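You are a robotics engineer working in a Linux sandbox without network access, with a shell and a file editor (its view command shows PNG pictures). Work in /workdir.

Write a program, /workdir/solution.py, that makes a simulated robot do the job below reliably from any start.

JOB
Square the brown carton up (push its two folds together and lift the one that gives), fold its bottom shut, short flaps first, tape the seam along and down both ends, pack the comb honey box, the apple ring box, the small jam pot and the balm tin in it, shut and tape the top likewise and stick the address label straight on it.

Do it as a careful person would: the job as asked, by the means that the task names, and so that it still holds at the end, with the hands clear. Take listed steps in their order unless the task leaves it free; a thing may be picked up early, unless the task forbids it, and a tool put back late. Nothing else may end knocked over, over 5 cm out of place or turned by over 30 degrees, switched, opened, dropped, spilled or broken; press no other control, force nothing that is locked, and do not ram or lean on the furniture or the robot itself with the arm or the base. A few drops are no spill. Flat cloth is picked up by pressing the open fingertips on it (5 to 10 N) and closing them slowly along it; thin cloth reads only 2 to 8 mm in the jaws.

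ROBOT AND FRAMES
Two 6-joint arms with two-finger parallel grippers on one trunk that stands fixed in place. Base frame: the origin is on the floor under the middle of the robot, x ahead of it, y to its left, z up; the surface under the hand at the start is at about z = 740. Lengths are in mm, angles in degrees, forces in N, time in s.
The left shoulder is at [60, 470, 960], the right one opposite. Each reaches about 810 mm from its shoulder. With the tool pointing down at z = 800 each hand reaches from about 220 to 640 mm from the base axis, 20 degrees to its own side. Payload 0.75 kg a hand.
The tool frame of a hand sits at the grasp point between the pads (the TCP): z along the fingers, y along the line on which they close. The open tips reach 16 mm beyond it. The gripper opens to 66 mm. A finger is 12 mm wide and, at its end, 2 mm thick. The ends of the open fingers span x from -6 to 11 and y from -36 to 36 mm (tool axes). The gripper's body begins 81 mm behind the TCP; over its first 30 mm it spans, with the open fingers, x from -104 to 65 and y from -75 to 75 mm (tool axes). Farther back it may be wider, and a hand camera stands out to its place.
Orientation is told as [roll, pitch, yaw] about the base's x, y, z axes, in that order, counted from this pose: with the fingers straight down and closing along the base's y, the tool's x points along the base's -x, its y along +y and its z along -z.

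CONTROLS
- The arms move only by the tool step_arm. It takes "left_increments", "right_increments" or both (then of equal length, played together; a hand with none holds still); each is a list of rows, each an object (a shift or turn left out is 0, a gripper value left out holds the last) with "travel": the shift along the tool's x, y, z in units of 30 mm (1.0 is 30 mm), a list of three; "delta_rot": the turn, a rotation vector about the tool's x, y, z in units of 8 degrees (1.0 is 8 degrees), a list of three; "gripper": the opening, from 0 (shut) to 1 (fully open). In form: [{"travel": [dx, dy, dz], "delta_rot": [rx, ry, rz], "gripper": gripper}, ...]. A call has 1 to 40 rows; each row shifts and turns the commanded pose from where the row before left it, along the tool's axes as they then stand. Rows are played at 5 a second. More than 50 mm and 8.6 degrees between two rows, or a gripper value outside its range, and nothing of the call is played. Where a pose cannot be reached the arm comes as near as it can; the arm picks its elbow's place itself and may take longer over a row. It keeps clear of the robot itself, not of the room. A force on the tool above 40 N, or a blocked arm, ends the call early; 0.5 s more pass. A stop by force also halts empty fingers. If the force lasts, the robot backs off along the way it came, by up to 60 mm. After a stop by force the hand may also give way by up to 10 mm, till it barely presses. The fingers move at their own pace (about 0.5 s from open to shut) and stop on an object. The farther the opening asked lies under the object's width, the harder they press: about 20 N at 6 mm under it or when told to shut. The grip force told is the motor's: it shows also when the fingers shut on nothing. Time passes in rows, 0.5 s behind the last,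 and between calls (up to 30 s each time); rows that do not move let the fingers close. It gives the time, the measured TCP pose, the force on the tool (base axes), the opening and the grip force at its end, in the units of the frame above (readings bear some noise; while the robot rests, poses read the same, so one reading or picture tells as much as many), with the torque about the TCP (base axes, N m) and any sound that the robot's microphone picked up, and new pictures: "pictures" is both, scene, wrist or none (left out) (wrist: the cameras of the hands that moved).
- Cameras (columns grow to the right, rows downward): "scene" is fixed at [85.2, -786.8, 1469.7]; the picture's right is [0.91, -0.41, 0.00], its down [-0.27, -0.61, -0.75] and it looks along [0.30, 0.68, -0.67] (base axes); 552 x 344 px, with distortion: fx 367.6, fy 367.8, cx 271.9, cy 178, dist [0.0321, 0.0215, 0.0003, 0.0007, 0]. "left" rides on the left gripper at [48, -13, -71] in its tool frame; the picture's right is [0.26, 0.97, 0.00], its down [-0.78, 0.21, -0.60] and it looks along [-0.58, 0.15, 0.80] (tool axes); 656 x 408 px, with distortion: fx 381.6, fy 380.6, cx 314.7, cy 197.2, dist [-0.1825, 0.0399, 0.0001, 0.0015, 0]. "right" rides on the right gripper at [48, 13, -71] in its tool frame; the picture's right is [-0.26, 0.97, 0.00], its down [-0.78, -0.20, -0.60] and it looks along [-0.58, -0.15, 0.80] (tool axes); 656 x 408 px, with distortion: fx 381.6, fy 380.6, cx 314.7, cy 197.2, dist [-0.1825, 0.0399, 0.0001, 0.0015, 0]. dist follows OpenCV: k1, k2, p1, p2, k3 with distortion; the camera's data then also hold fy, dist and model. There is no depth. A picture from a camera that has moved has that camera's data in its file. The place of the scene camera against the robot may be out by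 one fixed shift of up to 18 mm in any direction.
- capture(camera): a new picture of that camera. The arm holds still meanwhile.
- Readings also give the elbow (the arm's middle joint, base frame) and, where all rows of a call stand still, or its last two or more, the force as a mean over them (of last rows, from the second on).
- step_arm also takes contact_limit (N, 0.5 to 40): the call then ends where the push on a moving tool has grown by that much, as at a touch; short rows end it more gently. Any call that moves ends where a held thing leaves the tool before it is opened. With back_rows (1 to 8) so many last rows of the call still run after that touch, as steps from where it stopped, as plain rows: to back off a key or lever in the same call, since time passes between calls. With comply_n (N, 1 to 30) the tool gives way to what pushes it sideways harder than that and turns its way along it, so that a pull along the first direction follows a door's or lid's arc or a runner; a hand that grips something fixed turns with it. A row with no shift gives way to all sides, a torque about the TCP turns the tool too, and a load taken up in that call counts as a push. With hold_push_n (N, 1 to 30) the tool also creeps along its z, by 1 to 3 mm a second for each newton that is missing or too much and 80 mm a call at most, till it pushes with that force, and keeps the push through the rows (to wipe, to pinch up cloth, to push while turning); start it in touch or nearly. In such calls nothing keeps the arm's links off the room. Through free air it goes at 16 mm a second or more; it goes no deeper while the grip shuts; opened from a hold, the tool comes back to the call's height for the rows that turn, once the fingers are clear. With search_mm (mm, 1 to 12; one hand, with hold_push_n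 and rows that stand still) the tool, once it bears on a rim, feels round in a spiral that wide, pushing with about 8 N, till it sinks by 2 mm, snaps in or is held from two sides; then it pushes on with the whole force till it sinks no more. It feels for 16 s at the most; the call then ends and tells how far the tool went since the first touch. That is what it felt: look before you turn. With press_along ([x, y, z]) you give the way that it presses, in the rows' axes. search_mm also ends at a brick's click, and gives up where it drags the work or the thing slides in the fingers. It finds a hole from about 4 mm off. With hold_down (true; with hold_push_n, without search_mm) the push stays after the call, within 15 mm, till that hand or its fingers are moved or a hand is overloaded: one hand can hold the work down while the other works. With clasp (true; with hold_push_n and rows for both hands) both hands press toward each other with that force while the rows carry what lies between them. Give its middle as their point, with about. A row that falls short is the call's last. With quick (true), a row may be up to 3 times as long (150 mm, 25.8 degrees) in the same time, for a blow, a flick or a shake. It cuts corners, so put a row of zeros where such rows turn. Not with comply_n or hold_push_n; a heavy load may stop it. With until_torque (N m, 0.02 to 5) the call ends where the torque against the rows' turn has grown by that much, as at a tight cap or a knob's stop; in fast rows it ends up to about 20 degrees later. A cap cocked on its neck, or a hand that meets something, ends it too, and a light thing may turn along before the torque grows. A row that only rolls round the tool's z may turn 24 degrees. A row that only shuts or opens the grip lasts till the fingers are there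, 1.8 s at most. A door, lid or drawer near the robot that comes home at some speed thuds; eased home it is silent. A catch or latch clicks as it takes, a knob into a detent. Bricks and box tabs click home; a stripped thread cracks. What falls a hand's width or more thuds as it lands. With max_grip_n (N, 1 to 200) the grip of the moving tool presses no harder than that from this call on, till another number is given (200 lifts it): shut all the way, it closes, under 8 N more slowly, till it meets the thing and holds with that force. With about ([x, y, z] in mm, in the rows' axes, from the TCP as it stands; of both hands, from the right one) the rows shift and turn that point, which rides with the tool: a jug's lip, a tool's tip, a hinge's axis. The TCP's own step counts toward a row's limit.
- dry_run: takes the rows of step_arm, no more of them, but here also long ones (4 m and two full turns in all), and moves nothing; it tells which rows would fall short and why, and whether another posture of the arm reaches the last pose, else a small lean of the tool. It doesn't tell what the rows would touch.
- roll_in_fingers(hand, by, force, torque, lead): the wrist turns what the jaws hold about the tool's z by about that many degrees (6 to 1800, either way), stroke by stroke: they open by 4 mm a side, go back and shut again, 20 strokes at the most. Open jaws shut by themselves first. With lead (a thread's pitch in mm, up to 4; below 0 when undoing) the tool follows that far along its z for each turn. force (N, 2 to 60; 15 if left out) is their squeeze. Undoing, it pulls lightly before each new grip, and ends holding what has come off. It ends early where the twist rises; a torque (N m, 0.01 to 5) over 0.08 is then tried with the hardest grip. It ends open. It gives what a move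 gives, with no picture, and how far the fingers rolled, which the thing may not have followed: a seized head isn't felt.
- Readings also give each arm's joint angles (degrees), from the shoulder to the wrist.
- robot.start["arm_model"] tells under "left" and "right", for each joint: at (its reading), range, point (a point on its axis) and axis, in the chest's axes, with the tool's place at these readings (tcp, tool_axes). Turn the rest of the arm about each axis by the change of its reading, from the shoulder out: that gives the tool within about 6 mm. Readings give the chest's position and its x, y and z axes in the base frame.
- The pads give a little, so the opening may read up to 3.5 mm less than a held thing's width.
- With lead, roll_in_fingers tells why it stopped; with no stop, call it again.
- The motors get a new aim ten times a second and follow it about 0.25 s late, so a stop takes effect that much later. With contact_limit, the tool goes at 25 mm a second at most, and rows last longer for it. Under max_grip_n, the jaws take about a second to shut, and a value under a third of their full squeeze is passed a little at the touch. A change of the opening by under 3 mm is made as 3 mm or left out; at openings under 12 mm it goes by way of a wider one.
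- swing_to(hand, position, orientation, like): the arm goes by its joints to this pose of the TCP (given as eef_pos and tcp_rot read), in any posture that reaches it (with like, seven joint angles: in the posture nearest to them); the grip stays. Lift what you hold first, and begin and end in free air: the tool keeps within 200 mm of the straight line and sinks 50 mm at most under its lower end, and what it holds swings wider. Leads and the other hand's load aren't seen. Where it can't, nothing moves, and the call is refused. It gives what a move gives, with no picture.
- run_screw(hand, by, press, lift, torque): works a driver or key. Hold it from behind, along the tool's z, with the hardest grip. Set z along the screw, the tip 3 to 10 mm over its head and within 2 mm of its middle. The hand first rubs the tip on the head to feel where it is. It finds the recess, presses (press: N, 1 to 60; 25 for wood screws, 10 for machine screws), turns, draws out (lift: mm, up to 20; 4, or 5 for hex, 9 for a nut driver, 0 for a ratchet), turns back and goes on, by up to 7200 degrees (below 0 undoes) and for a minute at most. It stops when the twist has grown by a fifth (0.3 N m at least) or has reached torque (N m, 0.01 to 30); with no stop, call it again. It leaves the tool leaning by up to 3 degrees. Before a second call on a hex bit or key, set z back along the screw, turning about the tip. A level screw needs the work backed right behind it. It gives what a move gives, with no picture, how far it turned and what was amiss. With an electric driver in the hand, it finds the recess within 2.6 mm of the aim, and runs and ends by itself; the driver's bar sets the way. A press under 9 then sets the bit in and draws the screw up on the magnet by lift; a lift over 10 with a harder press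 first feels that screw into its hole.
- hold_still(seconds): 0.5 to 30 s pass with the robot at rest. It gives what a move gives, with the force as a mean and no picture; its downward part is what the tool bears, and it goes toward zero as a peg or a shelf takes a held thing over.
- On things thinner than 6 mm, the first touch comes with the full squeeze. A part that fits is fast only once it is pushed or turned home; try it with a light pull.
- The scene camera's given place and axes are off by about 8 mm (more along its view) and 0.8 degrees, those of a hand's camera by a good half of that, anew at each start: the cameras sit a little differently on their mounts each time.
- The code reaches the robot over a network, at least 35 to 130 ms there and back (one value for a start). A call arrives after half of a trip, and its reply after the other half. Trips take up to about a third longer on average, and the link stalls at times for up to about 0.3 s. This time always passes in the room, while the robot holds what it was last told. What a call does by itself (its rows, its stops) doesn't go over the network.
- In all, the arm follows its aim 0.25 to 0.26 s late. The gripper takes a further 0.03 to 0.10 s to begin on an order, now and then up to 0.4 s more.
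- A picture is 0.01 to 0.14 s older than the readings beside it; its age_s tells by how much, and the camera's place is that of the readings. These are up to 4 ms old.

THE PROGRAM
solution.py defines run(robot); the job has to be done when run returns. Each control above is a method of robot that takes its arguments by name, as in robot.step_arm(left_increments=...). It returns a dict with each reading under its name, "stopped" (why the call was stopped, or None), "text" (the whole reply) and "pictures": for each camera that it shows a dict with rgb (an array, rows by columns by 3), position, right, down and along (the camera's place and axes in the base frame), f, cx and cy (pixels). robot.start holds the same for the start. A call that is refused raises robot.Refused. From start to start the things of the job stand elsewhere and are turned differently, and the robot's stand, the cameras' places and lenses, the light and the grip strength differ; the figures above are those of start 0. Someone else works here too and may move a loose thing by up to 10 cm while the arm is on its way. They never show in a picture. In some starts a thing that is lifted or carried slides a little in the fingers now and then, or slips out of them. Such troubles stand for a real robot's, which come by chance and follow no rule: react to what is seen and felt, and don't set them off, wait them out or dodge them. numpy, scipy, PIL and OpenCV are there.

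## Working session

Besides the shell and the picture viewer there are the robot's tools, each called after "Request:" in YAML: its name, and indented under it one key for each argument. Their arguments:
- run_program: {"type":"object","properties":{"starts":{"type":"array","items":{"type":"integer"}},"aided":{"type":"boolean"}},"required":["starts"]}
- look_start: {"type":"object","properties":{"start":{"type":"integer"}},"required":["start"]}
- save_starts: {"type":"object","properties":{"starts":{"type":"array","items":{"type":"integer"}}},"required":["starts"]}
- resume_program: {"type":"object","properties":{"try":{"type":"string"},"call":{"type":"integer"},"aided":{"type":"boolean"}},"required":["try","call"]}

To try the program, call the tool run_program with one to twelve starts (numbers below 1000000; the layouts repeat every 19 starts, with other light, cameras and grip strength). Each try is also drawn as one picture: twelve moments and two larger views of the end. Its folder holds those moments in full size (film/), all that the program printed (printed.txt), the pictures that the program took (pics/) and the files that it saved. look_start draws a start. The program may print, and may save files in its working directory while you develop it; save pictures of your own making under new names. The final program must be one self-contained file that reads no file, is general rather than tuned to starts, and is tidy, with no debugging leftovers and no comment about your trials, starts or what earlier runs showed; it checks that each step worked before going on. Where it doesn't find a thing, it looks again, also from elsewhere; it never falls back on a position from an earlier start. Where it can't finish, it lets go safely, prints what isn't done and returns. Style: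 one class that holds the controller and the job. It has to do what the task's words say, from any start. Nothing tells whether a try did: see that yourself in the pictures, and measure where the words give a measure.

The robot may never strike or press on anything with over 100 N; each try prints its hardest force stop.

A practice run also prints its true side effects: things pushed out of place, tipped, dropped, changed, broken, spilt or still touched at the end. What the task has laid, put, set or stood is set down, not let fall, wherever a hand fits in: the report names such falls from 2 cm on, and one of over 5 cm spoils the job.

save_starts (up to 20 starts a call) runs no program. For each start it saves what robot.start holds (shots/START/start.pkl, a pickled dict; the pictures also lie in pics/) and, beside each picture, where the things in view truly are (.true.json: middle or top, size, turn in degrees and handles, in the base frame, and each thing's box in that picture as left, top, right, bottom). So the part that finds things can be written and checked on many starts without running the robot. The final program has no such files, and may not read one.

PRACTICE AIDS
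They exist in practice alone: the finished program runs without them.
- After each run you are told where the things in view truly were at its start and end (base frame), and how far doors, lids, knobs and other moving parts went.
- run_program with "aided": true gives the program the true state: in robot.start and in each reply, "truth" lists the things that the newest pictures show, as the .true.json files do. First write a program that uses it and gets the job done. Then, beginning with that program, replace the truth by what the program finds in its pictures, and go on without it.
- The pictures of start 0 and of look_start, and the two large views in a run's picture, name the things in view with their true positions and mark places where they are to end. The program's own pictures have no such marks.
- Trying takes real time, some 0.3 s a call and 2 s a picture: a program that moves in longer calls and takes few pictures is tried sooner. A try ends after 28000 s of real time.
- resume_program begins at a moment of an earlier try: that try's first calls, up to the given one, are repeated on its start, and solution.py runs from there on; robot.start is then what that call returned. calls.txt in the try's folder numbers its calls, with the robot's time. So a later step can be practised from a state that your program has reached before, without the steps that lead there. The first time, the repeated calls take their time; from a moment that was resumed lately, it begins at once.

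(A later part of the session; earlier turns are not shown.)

```bash
cd /workdir; ls; wc -l src/*.py; ls dev | head -150
```

```text
dev
pics
runs
shots
solution.py
src
start0
v
   205 src/a_head.py
   189 src/b_motion.py
    94 src/c_camera.py
   201 src/d_fit.py
   172 src/e_room.py
   217 src/e_survey.py
    92 src/f_open.py
    84 src/g_stand.py
    60 src/h_flaps.py
   185 src/i_tape.py
    60 src/j_turn.py
   178 src/k_pack.py
    63 src/l_label.py
    74 src/m_job.py
     4 src/z_tail.py
  1878 total
ba.pkl
base.py
cam.py
core.py
devkit.py
e1.py
e10.py
e11.py
e12.py
e13.py
e14.py
e15.py
e16.py
e17.py
e18.py
e19.py
e2.py
e20.py
e21.py
e22.py
e23.py
e24.py
e25.py
e26.py
e27.py
e28.py
e29.py
e3.py
e30.py
e31.py
e32.py
e33.py
e34.py
e35.py
e36.py
e37.py
e4.py
e5.py
e6.py
e7.py
e8.py
e9.py
ed.py
edge.py
fake.py
fingers.pkl
fit1.py
flow.py
lay.py
lg.py
lib.py
lv.py
memmon.sh
mk.py
mock.py
mon.py
mont.py
o.sh
p1.py
p2.py
p3.py
p4.py
p5.py
p6.py
p7.py
pnp.pkl
probe1.py
rect.py
sv.py
t1.py
t10.py
t11.py
t12.py
t13.py
t14.py
t15.py
t16.py
t17.py
t18.py
t19.py
t2.py
t20.py
t21.py
t22.py
t23.py
t24.py
t25.py
t26.py
t27.py
t28.py
t29.py
t3.py
t30.py
t31.py
t32.py
t33.py
t34.py
t35.py
t36.py
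t37.py
t38.py
t39.py
t4.py
t40.py
t41.py
t42.py
t43.py
t44.py
t45.py
t46.py
t47.py
t48.py
t49.py
t5.py
t50.py
t51.py
t52.py
t53.py
t54.py
t55.py
t56.py
t57.py
t58.py
t59.py
t6.py
t60.py
t61.py
t62.py
t63.py
t7.py
t8.py
t9.py
tg.py
tl.py
top.py
try.sh
views.py
x.py
z.py
```

```bash
cd /workdir; cat src/a_head.py src/b_motion.py
```

```text
"""Square a carton up, tape its bottom, pack it, tape its top and label it.

Lengths are in mm and angles in degrees. Poses are true poses in the base frame: the errors of the joint
readings and of the camera mounts are measured on the flat carton first and taken out from then on.
"""
import copy
import itertools
import re
from types import SimpleNamespace

import cv2
import numpy as np
from scipy.spatial.transform import Rotation

HANDS = ('left', 'right')
X, Y, Z = np.eye(3)
TABLE = 740.
OPEN = 66.
WORK_PLACE, WORK_YAW = (375., -203.), -69.
LYING_PLACES, LYING_YAW = ((405., -213.), (405., -240.), (380., -250.), (425., -240.)), -80.
LENGTH, WIDTH, FLAP, CARD = 240., 170., 85., 4.
JOINT_RANGE = np.array([[-175, 175], [-104, 70], [2, 178], [-175, 175], [-105, 126], [-175, 175]])
SURVEY = {
    'left': [(39, 21, 55, 11, 113, 28), (40, 10, 89, 18, 94, 23), (23, 47, 66, 79, 89, 50), (35, -7, 129, 95, 52, 33),
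             (71, 18, 94, -15, 22, 146), (69, 22, 78, -18, 66, -21), (48, 15, 94, 5, 30, -105), (29, 33, 78, 45, 59, -151),
             (43, 19, 68, 37, 85, 87), (23, 22, 63, 34, 79, 83), (9, 11, 77, 29, 82, 82), (16, -12, 104, 32, 88, 82)],
    'right': [(24, 7, 76, 13, 113, 12), (-5, 3, 92, -11, 105, -19), (-50, 8, 128, 55, 96, 49), (13, 24, 88, 33, 80, 124),
              (40, -3, 106, 2, 91, 9), (-2, 26, 86, 25, 103, -68), (27, 2, 111, 5, 55, -143), (-42, -12, 138, 32, 73, -136),
              (-46, -6, 97, 22, 108, 44), (-38, 22, 60, 26, 112, 44), (-10, 18, 66, 27, 113, 41), (16, 31, 39, 16, 107, 32)]}
REST = {'left': (45, -5, 90, 0, 80, 0), 'right': (20, -12, 92, 0, 85, 0)}
JOINT_WEIGHT = np.array([1, 1, .8, .4, .5, .25])
GRIPPER_BALLS = [(0, -54, -94, 25), (0, 54, -94, 25), (0, 0, -105, 34), (40, 0, -95, 28), (-80, 0, -106, 29),
                 (-42, 0, -118, 26), (0, 0, -150, 38), (0, 0, -200, 42)]
TOOL_DOWN = np.diag([-1., 1., -1.])
TOOL_IN_WRIST = np.array([[0, 0, 1.], [0, 1, 0], [-1, 0, 0]])
GOODS = {'comb honey box': (85, 56, 30), 'apple ring box': (88, 52, 36), 'small jam pot': (48, 48, 39), 'balm tin': (54, 54, 26)}
LABEL, LABEL_TOP = (114., 76.), 815.
COLOURS = {
    'white': lambda tone: ramp(np.abs(tone.warm + .01), .11, .06) * ramp(np.abs(tone.green), .06, .03) * ramp(tone.light, 140, 180),
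    'grey': lambda tone: ramp(np.abs(tone.warm + .04), .13, .08) * ramp(tone.light, 165, 130),
    'tinted': lambda tone: 1 - COLOURS['white'](tone),
    'yellow': lambda tone: ramp(tone.warm, .04, .12) * ramp(tone.green, .02, .045),
    'green': lambda tone: ramp(tone.green, .04, .09) * ramp(tone.warm, .2, .12),
    'blue': lambda tone: ramp(tone.warm, -.16, -.24),
    'red': lambda tone: ramp(tone.green, -.06, -.14),
    'orange': lambda tone: ramp(tone.warm, .3, .4) * ramp(tone.green, -.1, -.05),
    'table': lambda tone: ramp(tone.warm, -.04, -.09) * ramp(tone.warm, -.28, -.22) * ramp(np.abs(tone.green), .06, .03)}
NEAR_AREA, FAR_AREA = ((480, -200), (300, 680)), ((660, -200), (180, 400))
PATTERNS = {
    'comb honey box': ([(30, 'white', (0, 0, 26, 17), None), (30, 'yellow', (0, 0, 42.5, 28), (0, 0, 27, 18)),
                        (30, 'table', (0, 0, 58, 44), (0, 0, 43, 29))], (0, 180), NEAR_AREA),
    'apple ring box': ([(36, 'white', (0, 0, 29, 17), None), (36, 'green', (0, 0, 44, 26), (0, 0, 30, 18)),
                        (36, 'table', (0, 0, 60, 42), (0, 0, 45, 27))], (0, 180), NEAR_AREA),
    'small jam pot': ([(39, 'white', (0, 0, 19, 12), None), (39, 'yellow', (0, 0, 24, 24, 24), (0, 0, 19, 13)),
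                       (39, 'table', (0, 0, 40, 40, 40), (0, 0, 25, 25, 25))], (0, 180), NEAR_AREA),
    'balm tin': ([(26, 'white', (0, 0, 20, 13), None), (26, 'blue', (0, 0, 27, 27, 27), (0, 0, 21, 14)),
                  (26, 'table', (0, 0, 43, 43, 43), (0, 0, 28, 28, 28))], (0, 180), NEAR_AREA),
    'tape gun': ([(58, 'red', (37, 10, 37, 37, 37), None), (54, 'orange', (37, 10, 55, 55, 55), (37, 10, 39, 39, 39)),
                  (44, 'red', (-92, -17, 61, 13), None), (40, 'table', (-102, -17, 66, 30), (-92, -17, 62, 14))], (-180, 180), NEAR_AREA),
    'label feeder': ([(75, 'white', (0, 0, 57, 38), None), (75, 'grey', (26, 0, 52, 56), (0, 0, 58, 39)),
                      (75, 'tinted', (0, 0, 65, 46), (0, 0, 57, 38))], (-88, 90), NEAR_AREA),
    'leaflet': ([(12, 'white', (16, 0, 16, 205), None), (12, 'table', (-16, 0, 16, 205), None),
                 (12, 'table', (5, 0, 20, 245), (5, 0, 21, 213))], (-56, 60), FAR_AREA)}
ROLLER = np.array([141.5, -50.5, 0])
GUN_BALLS = [(38, 33, 0, 38), (14, 12, 0, 38), (62, 12, 0, 38), (38, -18, 0, 38), (92, -22, 0, 35), (120, -38, 0, 32), (141, -50, 0, 28),
             (-70, -17, 0, 20), (-105, -17, 0, 20), (-140, -17, 0, 20)]
GUN_TAPE = [np.array([(x + radius * np.cos(angle), y + radius * np.sin(angle), z) for x, y, radius in discs
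                      for angle in np.arange(16) * np.pi / 8 for z in (-24, 24)])
            for discs in ([(38, 10, 53.5)], [(86, 28, 1), (141.5, -50.5, 12.5)])]
GUN_GRIP = np.array([-51.5, -17, -5]), TOOL_DOWN @ Rotation.from_euler('y', -36, degrees=True).as_matrix()


def vec(*values):
    return np.array(values, float)


def unit(v):
    return np.asarray(v, float) / np.linalg.norm(v)


def cos(degrees):
    return np.cos(np.radians(degrees))


def sin(degrees):
    return np.sin(np.radians(degrees))


def turn(axis, degrees):
    """Rotation matrix about a unit axis."""
    return cv2.Rodrigues(np.asarray(axis, float) * np.radians(degrees))[0]


def turn_vector(rotation):
    return np.degrees(Rotation.from_matrix(rotation).as_rotvec())


def frame(z, x=None, y=None):
    """Axes with the given z and an x or y as near to the given one as can be."""
    z = unit(z)
    y = unit(np.cross(z, np.cross(y, z) if x is None else x))
    return np.column_stack([np.cross(y, z), y, z])


def wrap(degrees, period=360.):
    return (degrees + period / 2) % period - period / 2


def shoulder(hand):
    return vec(60, 470 if hand == 'left' else -470, 960)


def elbow(hand, q):
    return shoulder(hand) + turn(Z, q[0] * (-1 if hand == 'left' else 1)) @ turn(Y, q[1]) @ vec(59.5, 0, 300)


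def forward(hand, q):
    """Tool position and axes for six joint angles."""
    side = -1 if hand == 'left' else 1
    lower = turn(Z, side * q[0]) @ turn(Y, q[1] + q[2] - 90)
    wrist = lower @ turn(X, side * q[3]) @ turn(Y, q[4]) @ turn(X, side * q[5])
    return elbow(hand, q) + 300 * lower[:, 0] + 200 * wrist[:, 0], wrist @ TOOL_IN_WRIST


def inverse(hand, position, axes, like=None):
    """Joint angles for a tool pose, in the posture nearest to like; None beyond reach."""
    side = -1 if hand == 'left' else 1
    wrist = position - 200 * axes[:, 2] - shoulder(hand)
    out, span, upper = np.hypot(*wrist[:2]), np.linalg.norm(wrist), np.hypot(59.5, 300)
    if span > upper + 299:
        return None
    heading = np.degrees(np.arctan2(wrist[1], wrist[0]))
    lean = np.arctan2(out, wrist[2]) - np.arccos((upper ** 2 + span ** 2 - 300 ** 2) / (2 * upper * span))
    dip = np.degrees(np.arctan2(upper * np.cos(lean) - wrist[2], out - upper * np.sin(lean)))
    lift = np.degrees(lean - np.arctan2(59.5, 300))
    m = (turn(Z, heading) @ turn(Y, dip)).T @ axes @ TOOL_IN_WRIST.T
    roll, bend, spin = np.degrees([np.arctan2(m[1, 0], -m[2, 0]), np.arccos(np.clip(m[0, 0], -1, 1)),
                                   np.arctan2(m[0, 1], m[0, 2])])
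    arm = side * heading, lift, dip + 90 - lift
    postures = [vec(*arm, side * roll, bend, side * spin),
                vec(*arm, wrap(side * roll + 180), -bend, wrap(side * spin + 180))]
    return postures[0] if like is None else min(postures, key=lambda q: np.abs(q - like).sum())


def joint_margin(q):
    return -np.inf if q is None else np.minimum(q - JOINT_RANGE[:, 0], JOINT_RANGE[:, 1] - q).min()


def ramp(value, none, full):
    """From 0 to 1 as the value goes from none to full."""
    return np.clip((value - none) / (full - none), 0, 1)


def beyond(points, x, y, half_length, half_width, rounding=0.):
    """How far points lie outside a flat box with round corners; below zero inside it."""
    over = np.abs(points - (x, y)) - (half_length - rounding, half_width - rounding)
    return np.linalg.norm(np.maximum(over, 0), axis=-1) + np.minimum(over.max(axis=-1), 0) - rounding


def block(xs, ys, zs):
    """The corners of a box."""
    return np.array([(x, y, z) for x in xs for y in ys for z in zs], float)


def blend(first, second, share):
    """Axes that lie part of the way between two others."""
    return first @ turn(turn_vector(first.T @ second), share)


def pointing(heading, pitch, roll=0.):
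    """Tool axes that point along a heading and dip by pitch; without roll the jaws lie level and the camera hangs below."""
    return turn(Z, heading) @ turn(Y, pitch) @ TOOL_IN_WRIST @ turn(Z, roll)


def ski(point, normal, heading, opening, overlap):
    """The pose that lays the fingers' flat side on a point, facing against normal, with the ends overlap past it."""
    along = turn(Z, heading) @ X
    axes = frame(along - Z * (along @ normal) / normal[2], x=-normal) @ turn(Y, 11.5)
    return tip(point, axes, opening, (8 + .2 * overlap, 0, 17 - overlap))


def tip(point, axes, opening=None, at=(3, 0, 17)):
    """The pose that puts a spot of the tool, by default the fingers' ends, at a point."""
    return point - axes @ vec(*at), axes, opening


class CartonJob:
    """The controller of both arms and the job that they do."""

    def __init__(self, robot):
        self.robot = robot
        self.reading = dict(robot.start)
        self.offset = {hand: np.zeros(6) for hand in HANDS}
        self.mount_error = {name: np.zeros(6) for name in HANDS + ('scene',)}
        self.balance = {name: np.ones(3) for name in self.mount_error}
        self.stand = self.boxes([block((-300, 150), (-620, 620), (700, 805)), block((-160, -40), (-60, 60), (800, 1800))])
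        self.load = {hand: [] for hand in HANDS}
        self.mount, self.things, self.places = {}, {}, {}
        self.carton = self.table = self.gun_home = self.label_grip = self.in_hand = self.style = self.rehearsal = None
        self.aim, self.goal, self.drift, self.trim = {}, {}, {}, {}
        for hand in HANDS:
            self.restart_aim(hand)
            position, axes = self.read_pose(hand)
            picture = robot.start['pictures'][hand]
            self.mount[hand] = axes.T @ (picture['position'] - position), axes.T @ self.picture_axes(picture)

    # ---------------------------------------------------------------- moving the arms

    def read_pose(self, hand):
        axes = Rotation.from_euler('xyz', self.reading[hand + '_tcp_rot'], degrees=True).as_matrix() @ TOOL_DOWN
        return vec(*self.reading[hand + '_eef_pos']), axes

    def read_joints(self, hand):
        rounded = vec(*self.reading[hand + '_joint angles'])[[0, 1, 3, 4, 5, 6]]
        fine = inverse(hand, *self.read_pose(hand), rounded)
        return rounded if fine is None or np.abs(fine - rounded).max() > .2 else (fine + rounded) / 2

    def pose(self, hand):
        """Where the tool truly is."""
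        return forward(hand, self.read_joints(hand) + self.offset[hand])

    def goal_pose(self, hand):
        return forward(hand, self.goal[hand] + self.offset[hand])

    def force(self, hand):
        return vec(*self.reading[hand + '_ft_force'])

    def opening(self, hand):
        return self.reading[hand + '_grip_width']

    def restart_aim(self, hand):
        """The robot's commanded pose is the measured one, as it is after a stop."""
        self.aim[hand] = self.read_pose(hand)
        self.goal[hand] = self.read_joints(hand)
        self.drift[hand] = np.zeros(6)
        self.trim[hand] = np.zeros(6)

    def anchor(self, hand):
        """Tell the arm to stay where it is."""
        self.restart_aim(hand)
        self.command(hand, *forward(hand, self.goal[hand] + self.lead(hand, self.goal[hand], 0)))

    def command(self, hand, position, axes):
        """Give an arm its commanded pose as an absolute one, so that it is known again after a stop."""
        angles = Rotation.from_matrix(axes @ TOOL_DOWN).as_euler('xyz', degrees=True)
        try:
            self.reading.update(self.robot.swing_to(hand=hand, position=position.tolist(), orientation=angles.tolist(),
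                                                    like=self.reading[hand + '_joint angles']))
            self.aim[hand] = position, axes
        except self.robot.Refused:
            self.restart_aim(hand)

    def lead(self, hand, q, drift):
        """How far the command has to be ahead of the joints to make up for their sag and friction."""
        position, axes = forward(hand, q)
        reach = np.hypot(*(position - 130 * axes[:, 2] - shoulder(hand))[:2])
        ahead = vec(.17, .2 + .0019 * reach, .42, .28, .26, .25) * drift - vec(0, .0026 * reach, .55, -.1, -.1, 0)
        if hand == 'right' and self.in_hand:
            weight = (30 * X - self.in_hand[0]) @ self.in_hand[1]
            heights = [(p + r @ weight)[2] for p, r in (forward(hand, q + nudge) for nudge in np.eye(6))]
            ahead += vec(0, .06, .05, .27, .2, .2) * (heights - (position + axes @ weight)[2])
        return ahead

    def play(self, tracks, pictures='none', **options):
        """Play rows of (joint goal, opening) for one or both hands, leading sag and friction. True if not stopped."""
        if self.rehearsal:
            return self.rehearse_rows(tracks)
        aims = {hand: [] for hand in tracks}
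        for hand, track in tracks.items():
            goal, drift, trim = self.goal[hand], self.drift[hand], self.trim[hand]
            for q, opening in track:
                drift = np.clip(drift + (q - goal) / .25, -1, 1)
                trim = trim * np.exp(-np.abs(q - goal).max() / 25)
                goal = q
                aims[hand].append((*forward(hand, q + trim + self.lead(hand, q, drift)), opening, (goal, drift, trim)))
        rows = []
        last = {hand: self.aim[hand] for hand in tracks}
        for step in zip(*aims.values()):
            step = dict(zip(aims, step))
            shift = {hand: step[hand][0] - last[hand][0] for hand in step}
            swing = {hand: turn_vector(last[hand][1].T @ step[hand][1]) for hand in step}
            parts = int(max(max(np.linalg.norm(shift[hand]) / 49, np.linalg.norm(swing[hand]) / 8.5) for hand in step)) + 1
            for _ in range(parts):
                rows.append({})
                for hand, (_, _, opening, state) in step.items():
                    position, axes = last[hand]
                    row = {'travel': (axes.T @ shift[hand] / parts / 30).tolist(), 'delta_rot': (swing[hand] / parts / 8).tolist()}
                    if opening is not None:
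                        row['gripper'] = float(opening / OPEN)
                    last[hand] = position + shift[hand] / parts, axes @ turn(swing[hand], 1 / parts)
                    rows[-1][hand] = row, last[hand], state
        while rows:
            increments = {hand + '_increments': [row[hand][0] for row in rows[:40]] for hand in tracks}
            self.reading.update(self.robot.step_arm(pictures='none' if rows[40:] else pictures, **increments, **options))
            slipped = re.search(r'row (\d+).*held thing', self.reading['stopped'] or '')
            if not slipped and (self.reading['stopped'] or 'out of reach' in self.reading['text']):
                for hand in HANDS if self.reading['stopped'] else tracks:
                    self.anchor(hand)
                return False
            played = max(1, min(int(slipped[1]) if slipped else 40, len(rows)))
            for hand in tracks:
                _, self.aim[hand], (self.goal[hand], self.drift[hand], self.trim[hand]) = rows[played - 1][hand]
            for hand in HANDS if slipped else ():
                self.command(hand, *self.aim[hand])
            rows = rows[played:]
        return True

    def eased(self, hand, track, rest):
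        """A track that slows down before its end and then rests."""
        before, (last, opening) = track[-2][0] if len(track) > 1 else self.goal[hand], track[-1]
        return track[:-1] + [(before + share * (last - before), opening) for share in (.6, .88)] + track[-1:] * (1 + rest)

    def move(self, left=None, right=None, speed=150., spin=36., rest=0, **options):
        """Move in straight lines through waypoints (position, axes[, opening]); both hands keep in step."""
        ways = {hand: way if isinstance(way, list) else [way] for hand, way in zip(HANDS, (left, right)) if way is not None}
        tracks = {hand: [] for hand in ways}
        here = {hand: self.goal_pose(hand) for hand in ways}
        for index in range(max(map(len, ways.values()))):
            legs = {}
            for hand, way in ways.items():
                position, axes, opening = (*way[min(index, len(way) - 1)], None)[:3]
                position = here[hand][0] if position is None else position
                axes = here[hand][1] if axes is None else axes
                legs[hand] = position - here[hand][0], turn_vector(here[hand][1].T @ axes), opening
            count = int(5 * max(max(np.linalg.norm(shift) / speed, np.linalg.norm(swing) / spin)
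                                for shift, swing, _ in legs.values()) - 1e-6) + 1
            for hand, (shift, swing, opening) in legs.items():
                position, axes = here[hand]
                for share in np.arange(1, count + 1) / count:
                    here[hand] = position + share * shift, axes @ turn(swing, share)
                    before = (tracks[hand][-1][0] if tracks[hand] else self.goal[hand]) + self.offset[hand]
                    q = inverse(hand, *here[hand], before)
                    if joint_margin(q) < 0 or np.abs(q - before).max() > 70:
                        raise RuntimeError(f'the {hand} arm cannot reach {here[hand][0].round()}')
                    tracks[hand].append((q - self.offset[hand], opening))
        return self.play({hand: self.eased(hand, track, rest) for hand, track in tracks.items()}, **options)

    def move_both(self, pairs, **options):
        return self.move(*map(list, zip(*pairs)), **options)

    def shift(self, hand, by, opening=None, **options):
        return self.move(**{hand: (self.goal_pose(hand)[0] + by, None, opening)}, **options)

    def grip(self, hand, opening, **options):
        return self.play({hand: [(self.goal[hand], opening)] * 5}, **options)

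    def move_joints(self, left=None, right=None, opening=None, rest=0, speed=220., **options):
        """Move by the joints through lists of true joint angles."""
        ways = {hand: np.atleast_2d(way) - self.offset[hand] for hand, way in zip(HANDS, (left, right)) if way is not None}
        tracks = {hand: [] for hand in ways}
        here = {hand: self.goal[hand] for hand in ways}
        for index in range(max(map(len, ways.values()))):
            legs = {hand: way[min(index, len(way) - 1)] - here[hand] for hand, way in ways.items()}
            count = 1
            for hand, leg in legs.items():
                poses = [forward(hand, here[hand] + leg * share) for share in np.linspace(0, 1, 11)]
                for (p0, r0), (p1, r1) in zip(poses, poses[1:]):
                    count = max(count, int(50 * np.linalg.norm(p1 - p0) / speed) + 1,
                                int(50 * np.linalg.norm(turn_vector(r0.T @ r1)) / 40) + 1, int(np.abs(leg).max() / 14) + 1)
            for hand, leg in legs.items():
                tracks[hand] += [(here[hand] + leg * share, opening) for share in np.arange(1, count + 1) / count]
                here[hand] = here[hand] + leg
        return self.play({hand: self.eased(hand, track, rest) for hand, track in tracks.items()}, **options)

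    def feel_down(self, *hands):
        """Lower the finger ends in small steps till they rest on something. Gives the height at which each hand feels it."""
        def height(hand):
            position, axes = self.goal_pose(hand) if self.rehearsal else self.pose(hand)
            return (position + block((-2, 8), vec(-1, 1) * (self.opening(hand) / 2 + 2), [17]) @ axes.T)[:, 2].min()

        if self.rehearsal:
            return [height(hand) - 9 for hand in hands]
        lags, going = dict.fromkeys(hands, 0.), hands
        for _ in range(12):
            before = {hand: height(hand) for hand in going}
            if going:
                self.move(**{hand: (self.goal_pose(hand)[0] - 2.5 * Z, None) for hand in going}, rest=1)
            lags = {hand: lags[hand] + 2.5 - (before[hand] - height(hand)) for hand in going}
            going = [hand for hand in going if lags[hand] < 3 or before[hand] - height(hand) > 1.2]
        return [height(hand) for hand in hands]

    def settle(self, *hands, tolerance=1.5):
        """Trim the commands till the tools rest within tolerance of their goals."""
        for _ in range(3):
            off = [hand for hand in hands if np.linalg.norm(self.pose(hand)[0] - self.goal_pose(hand)[0]) > tolerance]
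            if not off or self.rehearsal:
                return
            for hand in off:
                error = self.goal[hand] - self.read_joints(hand)
                error[np.abs(error) < vec(.08, .08, .1, .3, .3, .6)] = 0
                sliding = self.drift[hand] * np.sign(error) > .9
                self.trim[hand] = self.trim[hand] + .8 * error * sliding
                self.drift[hand] = np.where(error == 0, self.drift[hand], np.sign(error))
            self.play({hand: [(self.goal[hand], None)] * 3 for hand in off})
```

```bash
cd /workdir; cat src/c_camera.py src/d_fit.py
```

```text
    # ---------------------------------------------------------------- cameras

    @staticmethod
    def picture_axes(picture):
        u, _, vt = np.linalg.svd(np.column_stack([picture['right'], picture['down'], picture['along']]))
        return u @ vt

    def look(self, *names):
        """New shots from the named cameras, with the arms at rest."""
        hands = [name for name in names if name in HANDS]
        if hands:
            self.play({hand: [(self.goal[hand], None)] for hand in hands}, pictures='both' if 'scene' in names else 'wrist')
        else:
            self.reading.update(self.robot.capture(camera='scene'))
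        return [self.shot(name) for name in names]

    def shot(self, name):
        """The newest picture of a camera, with what is needed to place it."""
        return self.develop(name, self.reading['pictures'][name], {hand: self.read_joints(hand) for hand in HANDS},
                            {hand: self.opening(hand) for hand in HANDS})

    def develop(self, name, picture, joints, openings):
        """Take the lens distortion out of a picture."""
        height, width = picture['rgb'].shape[:2]
        size = (width, height) if name == 'scene' else (width + 100, height + 60)
        shot = SimpleNamespace(name=name, joints=joints, openings=openings, focal=picture['f'], middle=vec(*size) / 2,
                               given=(vec(*picture['position']), self.picture_axes(picture)))
        lens = np.array([[picture['f'], 0, picture['cx']], [0, picture['fy'], picture['cy']], [0, 0, 1]])
        pinhole = np.array([[shot.focal, 0, shot.middle[0]], [0, shot.focal, shot.middle[1]], [0, 0, 1]])
        columns, rows = cv2.initUndistortRectifyMap(lens, vec(*picture['dist']), None, pinhole, size, cv2.CV_32FC1)
        shot.inside = (columns > 1) & (columns < width - 2) & (rows > 1) & (rows < height - 2)
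        shot.raw = cv2.GaussianBlur(cv2.remap(picture['rgb'].astype(np.uint8), columns, rows, cv2.INTER_LINEAR), (0, 0), .6)
        shot.seen = self.unhidden(self.place(shot))
        return shot

    def tones(self, shot, pixels=None):
        """How light, warm and green a shot is, all over or at some pixels, without the camera's colour cast."""
        rgb = shot.raw if pixels is None else self.sample(shot.raw, pixels)
        red, green, blue = cv2.split(rgb * self.balance[shot.name].astype(np.float32))
        return SimpleNamespace(light=(red + green + blue) / 3, redness=red - blue, warm=(red - blue) / (red + blue + 20),
                               green=(2 * green - red - blue) / (2 * green + red + blue + 40))

    def balance_colours(self, shots):
        """Set a camera's gains so that the table, the bluest large area before the robot, always has the same hue."""
        grid = np.stack(np.meshgrid(np.arange(260, 560, 6.), np.arange(-550, 300, 6.), [TABLE]), axis=-1)[:, :, 0]
        colours = np.vstack([self.sample(shot.raw, self.project(shot, grid))[self.sample(shot.seen, self.project(shot, grid)) > .99]
                             for shot in shots])
        colours = colours[(colours.mean(axis=1) > 50) & (colours.max(axis=1) < 250)]
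        if len(colours) > 300:
            colours = colours[np.argsort(colours[:, 0] / colours[:, 2])]
            table = np.median(colours[len(colours) // 20:len(colours) // 3], axis=0)
            self.balance[shots[0].name] = np.clip(vec(.87, 1, 1.14) * table[1] / table, .85, 1.15)

    def place(self, shot):
        """Give a shot its camera's true place."""
        error = self.mount_error[shot.name]
        if shot.name == 'scene':
            shot.eye, shot.axes = shot.given[0] + error[:3], turn(error[3:], 1) @ shot.given[1]
        else:
            position, axes = forward(shot.name, shot.joints[shot.name] + self.offset[shot.name])
            shot.eye = position + axes @ (self.mount[shot.name][0] + error[:3])
            shot.axes = axes @ turn(error[3:], 1) @ self.mount[shot.name][1]
        return shot

    @staticmethod
    def project(shot, points):
        local = (points - shot.eye) @ shot.axes
        return shot.middle + shot.focal * local[..., :2] / np.maximum(local[..., 2:], 5)

    @staticmethod
    def on_plane(shot, pixels, point, normal=Z):
        """Where the rays through these pixels meet a plane."""
        flat = (np.asarray(pixels, float) - shot.middle) / shot.focal
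        rays = np.concatenate([flat, np.ones_like(flat[..., :1])], axis=-1) @ shot.axes.T
        return shot.eye + rays * ((point - shot.eye) @ normal / (rays @ normal))[..., None]

    @staticmethod
    def sample(image, pixels):
        pixels = pixels.astype(np.float32)
        return cv2.remap(image.astype(np.float32), pixels[..., 0], pixels[..., 1], cv2.INTER_LINEAR)

    def outline(self, shot, solids):
        """The pixels that convex solids cover."""
        mask = np.zeros(shot.inside.shape, np.uint8)
        for solid in solids:
            depth = (solid - shot.eye) @ shot.axes[:, 2] - 12
            front, behind = solid[depth > 0], solid[depth <= 0]
            if len(front):
                share = depth[depth > 0, None] / (depth[depth > 0, None] - depth[None, depth <= 0])
                cut = (front[:, None] + share[..., None] * (behind[None] - front[:, None])).reshape(-1, 3)
                pixels = self.project(shot, np.vstack([front, cut]))
                cv2.fillConvexPoly(mask, cv2.convexHull(np.round(pixels * 4).astype(np.int32)), 1, shift=2)
        return mask

    # ---------------------------------------------------------------- fitting shapes to pictures

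    def hand_solids(self, hand, joints, opening):
        """The two fingers and the body of a gripper."""
        position, axes = forward(hand, joints + self.offset[hand])
        finger = np.vstack([block((-3, 8), (0, 2), [18.5]), block((-26, 21), (0, 30), [-45]), block((-26, 21), (0, 30), [-66])])
        solids = [(finger + Y * opening / 2) * (1, side, 1) for side in (-1, 1)]
        solids += [block((-27, 27), (-76, 76), (-66, -100)), block((-104, 65), (-32, 32), (-70, -140)), block((-32, 32), (-32, 32), (-100, -240))]
        return [position + solid @ axes.T for solid in solids]

    def link_solids(self, hand, joints):
        """The upper arm and the forearm."""
        q = joints + self.offset[hand]
        position, axes = forward(hand, q)
        ends = shoulder(hand), elbow(hand, q), position - 200 * axes[:, 2]
        return [a + block((-34, 34), (-34, 34), (-30, np.linalg.norm(b - a) + 30)) @ frame(b - a, x=vec(1, .1, .01)).T for a, b in zip(ends, ends[1:])]

    def unhidden(self, shot, margin=9):
        """The pixels of a shot that no arm covers."""
        solids = []
        for hand in HANDS:
            parts = self.hand_solids(hand, shot.joints[hand], shot.openings[hand])
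            solids += parts[:2] if hand == shot.name else parts + self.link_solids(hand, shot.joints[hand])
        hidden = self.outline(shot, solids)
        return shot.inside & (cv2.distanceTransform(1 - hidden, cv2.DIST_L2, 3) > (3 if shot.name == 'scene' else margin))

    def rim_samples(self, shot, solids, spacing):
        """Spots along the joint outline of convex solids, as pairs of corners, shares between them and outward normals."""
        covered = self.outline(shot, solids)
        spots, base = [], 0
        for solid in solids:
            pixels = self.project(shot, solid)
            depth = (solid - shot.eye) @ shot.axes[:, 2]
            ring = cv2.convexHull(pixels.astype(np.float32), returnPoints=False).ravel()
            for a, b in zip(ring, np.roll(ring, -1)):
                along = pixels[b] - pixels[a]
                length = np.linalg.norm(along)
                if length > 2 and min(depth[a], depth[b]) > 20:
                    count = int(min(length, 600) / spacing) + 1
                    spots += [(base + a, base + b, (i + .5) / count, along[1] / length, -along[0] / length) for i in range(count)]
            base += len(solid)
        spots = np.array(spots).reshape(-1, 5)
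        if not len(spots):
            return spots
        outside = self.spot_pixels(shot, np.vstack(solids), spots) + 3.5 * spots[:, 3:]
        return spots[(self.sample(1 - covered, outside[None])[0] > .9)]

    def spot_pixels(self, shot, corners, spots):
        first, second = corners[spots[:, 0].astype(int)], corners[spots[:, 1].astype(int)]
        return self.project(shot, first + spots[:, 2:3] * (second - first))

    def match_rim(self, shot, solids, paint, reach, spacing=9.):
        """Find, along the normals of the outline, where the painted region truly ends."""
        inner, outer, contrast = paint
        spots = self.rim_samples(shot, solids, spacing)
        if not len(spots):
            return spots, np.zeros((0, 2)), 0
        pixels = self.spot_pixels(shot, np.vstack(solids), spots)
        steps = np.arange(-reach - 4, reach + 4.1, .5)
        line = pixels[:, None] + steps[:, None] * spots[:, None, 3:]
        inner, outer, contrast, seen = (self.sample(image, line) for image in (inner, outer, contrast, shot.seen))

        def shifted(rows, by):
            return rows[:, 8 + by:rows.shape[1] - 8 + by]

        strength = np.abs(shifted(contrast, -2) - shifted(contrast, 2))
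        fits = (shifted(inner, -7) > .5) & (shifted(outer, 7) > .5) & (np.minimum(shifted(seen, -8), shifted(seen, 8)) > .99)
        best = np.argmax(strength * fits * np.exp(-.5 * (steps[8:-8] / reach) ** 2), axis=1)
        index = np.arange(len(spots))
        best = np.clip(best, 1, strength.shape[1] - 2)
        before, peak, after = (strength[index, best + k] for k in (-1, 0, 1))
        found = steps[8:-8][best] + .5 * np.clip(.5 * (before - after) / np.minimum(before - 2 * peak + after, -1e-6), -1, 1)
        good = fits[index, best] & (peak > 6)
        return spots[good], (pixels + found[:, None] * spots[:, 3:])[good], int((seen[:, len(steps) // 2] > .99).sum())

    def fit(self, shots, build, start, spread, paint, reaches=(20, 10, 5, 3), spacing=9.):
        """Adjust the numbers of a shape till its outline lies on the edges in the shots.

        build turns the numbers into solids; spread tells how far each may stray from start. Gives the numbers,
        the count of outline spots that agree and the count of those in view.
        """
        numbers, start, spread = np.array(start, float), np.array(start, float), np.array(spread, float)
        paints = [paint(shot) for shot in shots]
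        agree = in_view = 0
        for reach in reaches:
            solids = build(numbers)
            matches = [self.match_rim(shot, solids, colours, reach, spacing) for shot, colours in zip(shots, paints)]
            in_view = sum(count for _, _, count in matches)

            def misses(values):
                corners = np.vstack(build(values))
                return np.concatenate([((self.spot_pixels(shot, corners, spots) - pixels) * spots[:, 3:]).sum(axis=1)
                                       for shot, (spots, pixels, _) in zip(shots, matches)])

            miss = misses(numbers)
            slopes = np.column_stack([(misses(numbers + .01 * nudge) - miss) / .01 for nudge in np.eye(len(numbers))])
            step = np.zeros(len(numbers))
            for scale in (reach / 2, reach / 3, reach / 5, reach / 6, reach / 6):
                weight = 1 / (1 + ((miss + slopes @ step) / max(scale, .7)) ** 2) / max(2, reach / 2) ** 2
                step = -np.linalg.solve(slopes.T @ (slopes * weight[:, None]) + np.diag(spread ** -2),
                                        slopes.T @ (weight * miss) + (numbers - start) / spread ** 2)
            numbers += step
            agree = int((np.abs(miss + slopes @ step) < 2).sum())
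        build(numbers)
        return numbers, agree, in_view

    # ---------------------------------------------------------------- the carton's shape

    @staticmethod
    def carton_solids(middle, axes, square, flaps):
        """Walls and flaps. The carton's x runs left to right, y bottom to top, z from its front wall to its back wall.

        flaps holds the bottom's and the top's angles in the order front, right, back, left.
        """
        side = WIDTH * vec(cos(square), 0, sin(square))
        left, right = -(LENGTH * X + side) / 2, (LENGTH * X - side) / 2
        ring = [left, right, right + side, left + side, left]
        solids = []
        for wall, (a, b) in enumerate(zip(ring, ring[1:])):
            half, along = np.linalg.norm(b - a) / 2, unit(b - a)
            out = vec(along[2], 0, -along[0])
            height = 47. if wall % 2 else 51.
            centre = (a + b + CARD * out) / 2
            solids.append(centre + block((-half, half), (-height, height), (-CARD / 2, CARD / 2)) @ [along, Y, out])
            for end, angle in zip((-Y, Y), np.radians(flaps[:, wall])):
                away, face = end * np.cos(angle) - out * np.sin(angle), out * np.cos(angle) + end * np.sin(angle)
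                solids.append(centre + height * end + block((3 - half, half - 3), (0, FLAP), (-CARD / 2, CARD / 2)) @ [along, away, face])
        return [middle + solid @ axes.T for solid in solids]

    def card_on_table(self, shot):
        tone = self.tones(shot)
        return (tone.warm > .11) & (tone.warm < .55), tone.warm < -.07, tone.redness

    def card_on_anything(self, shot):
        tone = self.tones(shot)
        return (tone.warm > .11) & (tone.warm < .55), tone.warm < .07, tone.redness

    def find_flat_carton(self, shots):
        """A rough place and turn of the flat carton: where the most card and the least table fall inside its outline."""
        xs, ys = np.arange(0, 900, 6.), np.arange(-800, 500, 6.)
        grid = np.stack(np.meshgrid(xs, ys, [TABLE + 10], indexing='ij'), axis=-1)[:, :, 0]
        votes, weights = 0., 0.
        for shot in shots:
            card, table, _ = self.card_on_table(shot)
            pixels = self.project(shot, grid)
            nearness = (400 / np.linalg.norm(grid - shot.eye, axis=2)) ** 2 * ((grid - shot.eye) @ shot.axes[:, 2] > 50)
            votes = votes + nearness * self.sample((card * 1. - table) * shot.seen, pixels)
            weights = weights + nearness * self.sample((card | table) * shot.seen, pixels)
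        votes = (votes / (weights + .3)).astype(np.float32)
        cells = np.stack(np.meshgrid(*[np.arange(-50, 51) * 6.] * 2, indexing='ij'), axis=-1)
        best = -np.inf, None
        for yaw in range(-170, -9, 3):
            out = beyond(cells @ turn(Z, yaw)[:2, :2], 0, 0, (LENGTH + WIDTH) / 2, 135)
            score = cv2.filter2D(votes, -1, ((out < 0) - .7 * ((out >= 0) & (out < 35))).astype(np.float32), borderType=cv2.BORDER_CONSTANT)
            i, j = np.unravel_index(score.argmax(), score.shape)
            if score[i, j] > best[0]:
                best = score[i, j], vec(*(vec(xs[i], ys[j]) - turn(Z, yaw)[:2, 0] * WIDTH / 2), yaw)
        return best[1]

    def fit_mount(self, shots):
        """Place a hand camera on its gripper by the outline of the open fingers, which is the same in all its shots."""
        hand, fingers = shots[0].name, SimpleNamespace(**vars(shots[0]))
        fingers.light = np.sort([shot.raw.max(axis=2) for shot in shots], axis=0)[-2]
        rows, columns = np.indices(fingers.light.shape)
        fingers.seen = fingers.inside & (rows < 330) & (np.abs(columns - fingers.middle[0]) < 255)
        tip = np.vstack([block((-2, 7.9), (0, 1.8), [17]), block((-17.7, 16.9), (4.2, 20.5), [-27])]) + Y * OPEN / 2

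        def build(error):
            fingers.eye, fingers.axes = self.mount[hand][0] + error[:3], turn(error[3:], 1) @ self.mount[hand][1]
            return [tip, tip * (1, -1, 1)]

        error, agree, in_view = self.fit([fingers], build, np.zeros(6), [5] * 3 + [.3] * 3,
                                         lambda shot: (shot.light < 125, shot.light > 135, shot.light), (45, 30, 18, 12, 8, 5, 3), 3.)
        return (error, [.8] * 3 + [.4] * 3) if agree > .6 * in_view else (np.zeros(6), [4.] * 3 + [.4] * 3)

    def calibrate(self, shots):
        """Fit the joint offsets and camera mounts together with the flat carton. Gives its place, or None."""
        def build(numbers):
            for index, hand in enumerate(HANDS):
                self.offset[hand], self.mount_error[hand] = numbers[3 + 12 * index:][:12].reshape(2, 6).copy()
            self.mount_error['scene'] = numbers[27:].copy()
            for shot in shots:
                self.place(shot)
            return self.carton_solids(**vars(self.lying(*numbers[:3], 2)))

        start, spread = [], [100, 100, 20]
        for name in self.balance:
            own = [shot for shot in shots if shot.name == name]
            self.balance_colours(own)
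            if name in HANDS:
                self.mount_error[name], doubt = self.fit_mount(own)
                start += [0] * 6 + list(self.mount_error[name])
                spread += [2.] * 6 + doubt
        for shot in shots:
            shot.seen = self.unhidden(self.place(shot))
        start = np.r_[self.find_flat_carton(shots), start, np.zeros(6)]
        numbers, agree, in_view = self.fit(shots, build, start, spread + [12.] * 3 + [.8] * 3, self.card_on_table,
                                           (60, 45, 30, 20, 12, 8, 5, 3, 3))
        self.quality = agree, in_view
        return numbers[:3] if agree > 400 and agree > .5 * in_view else None
```

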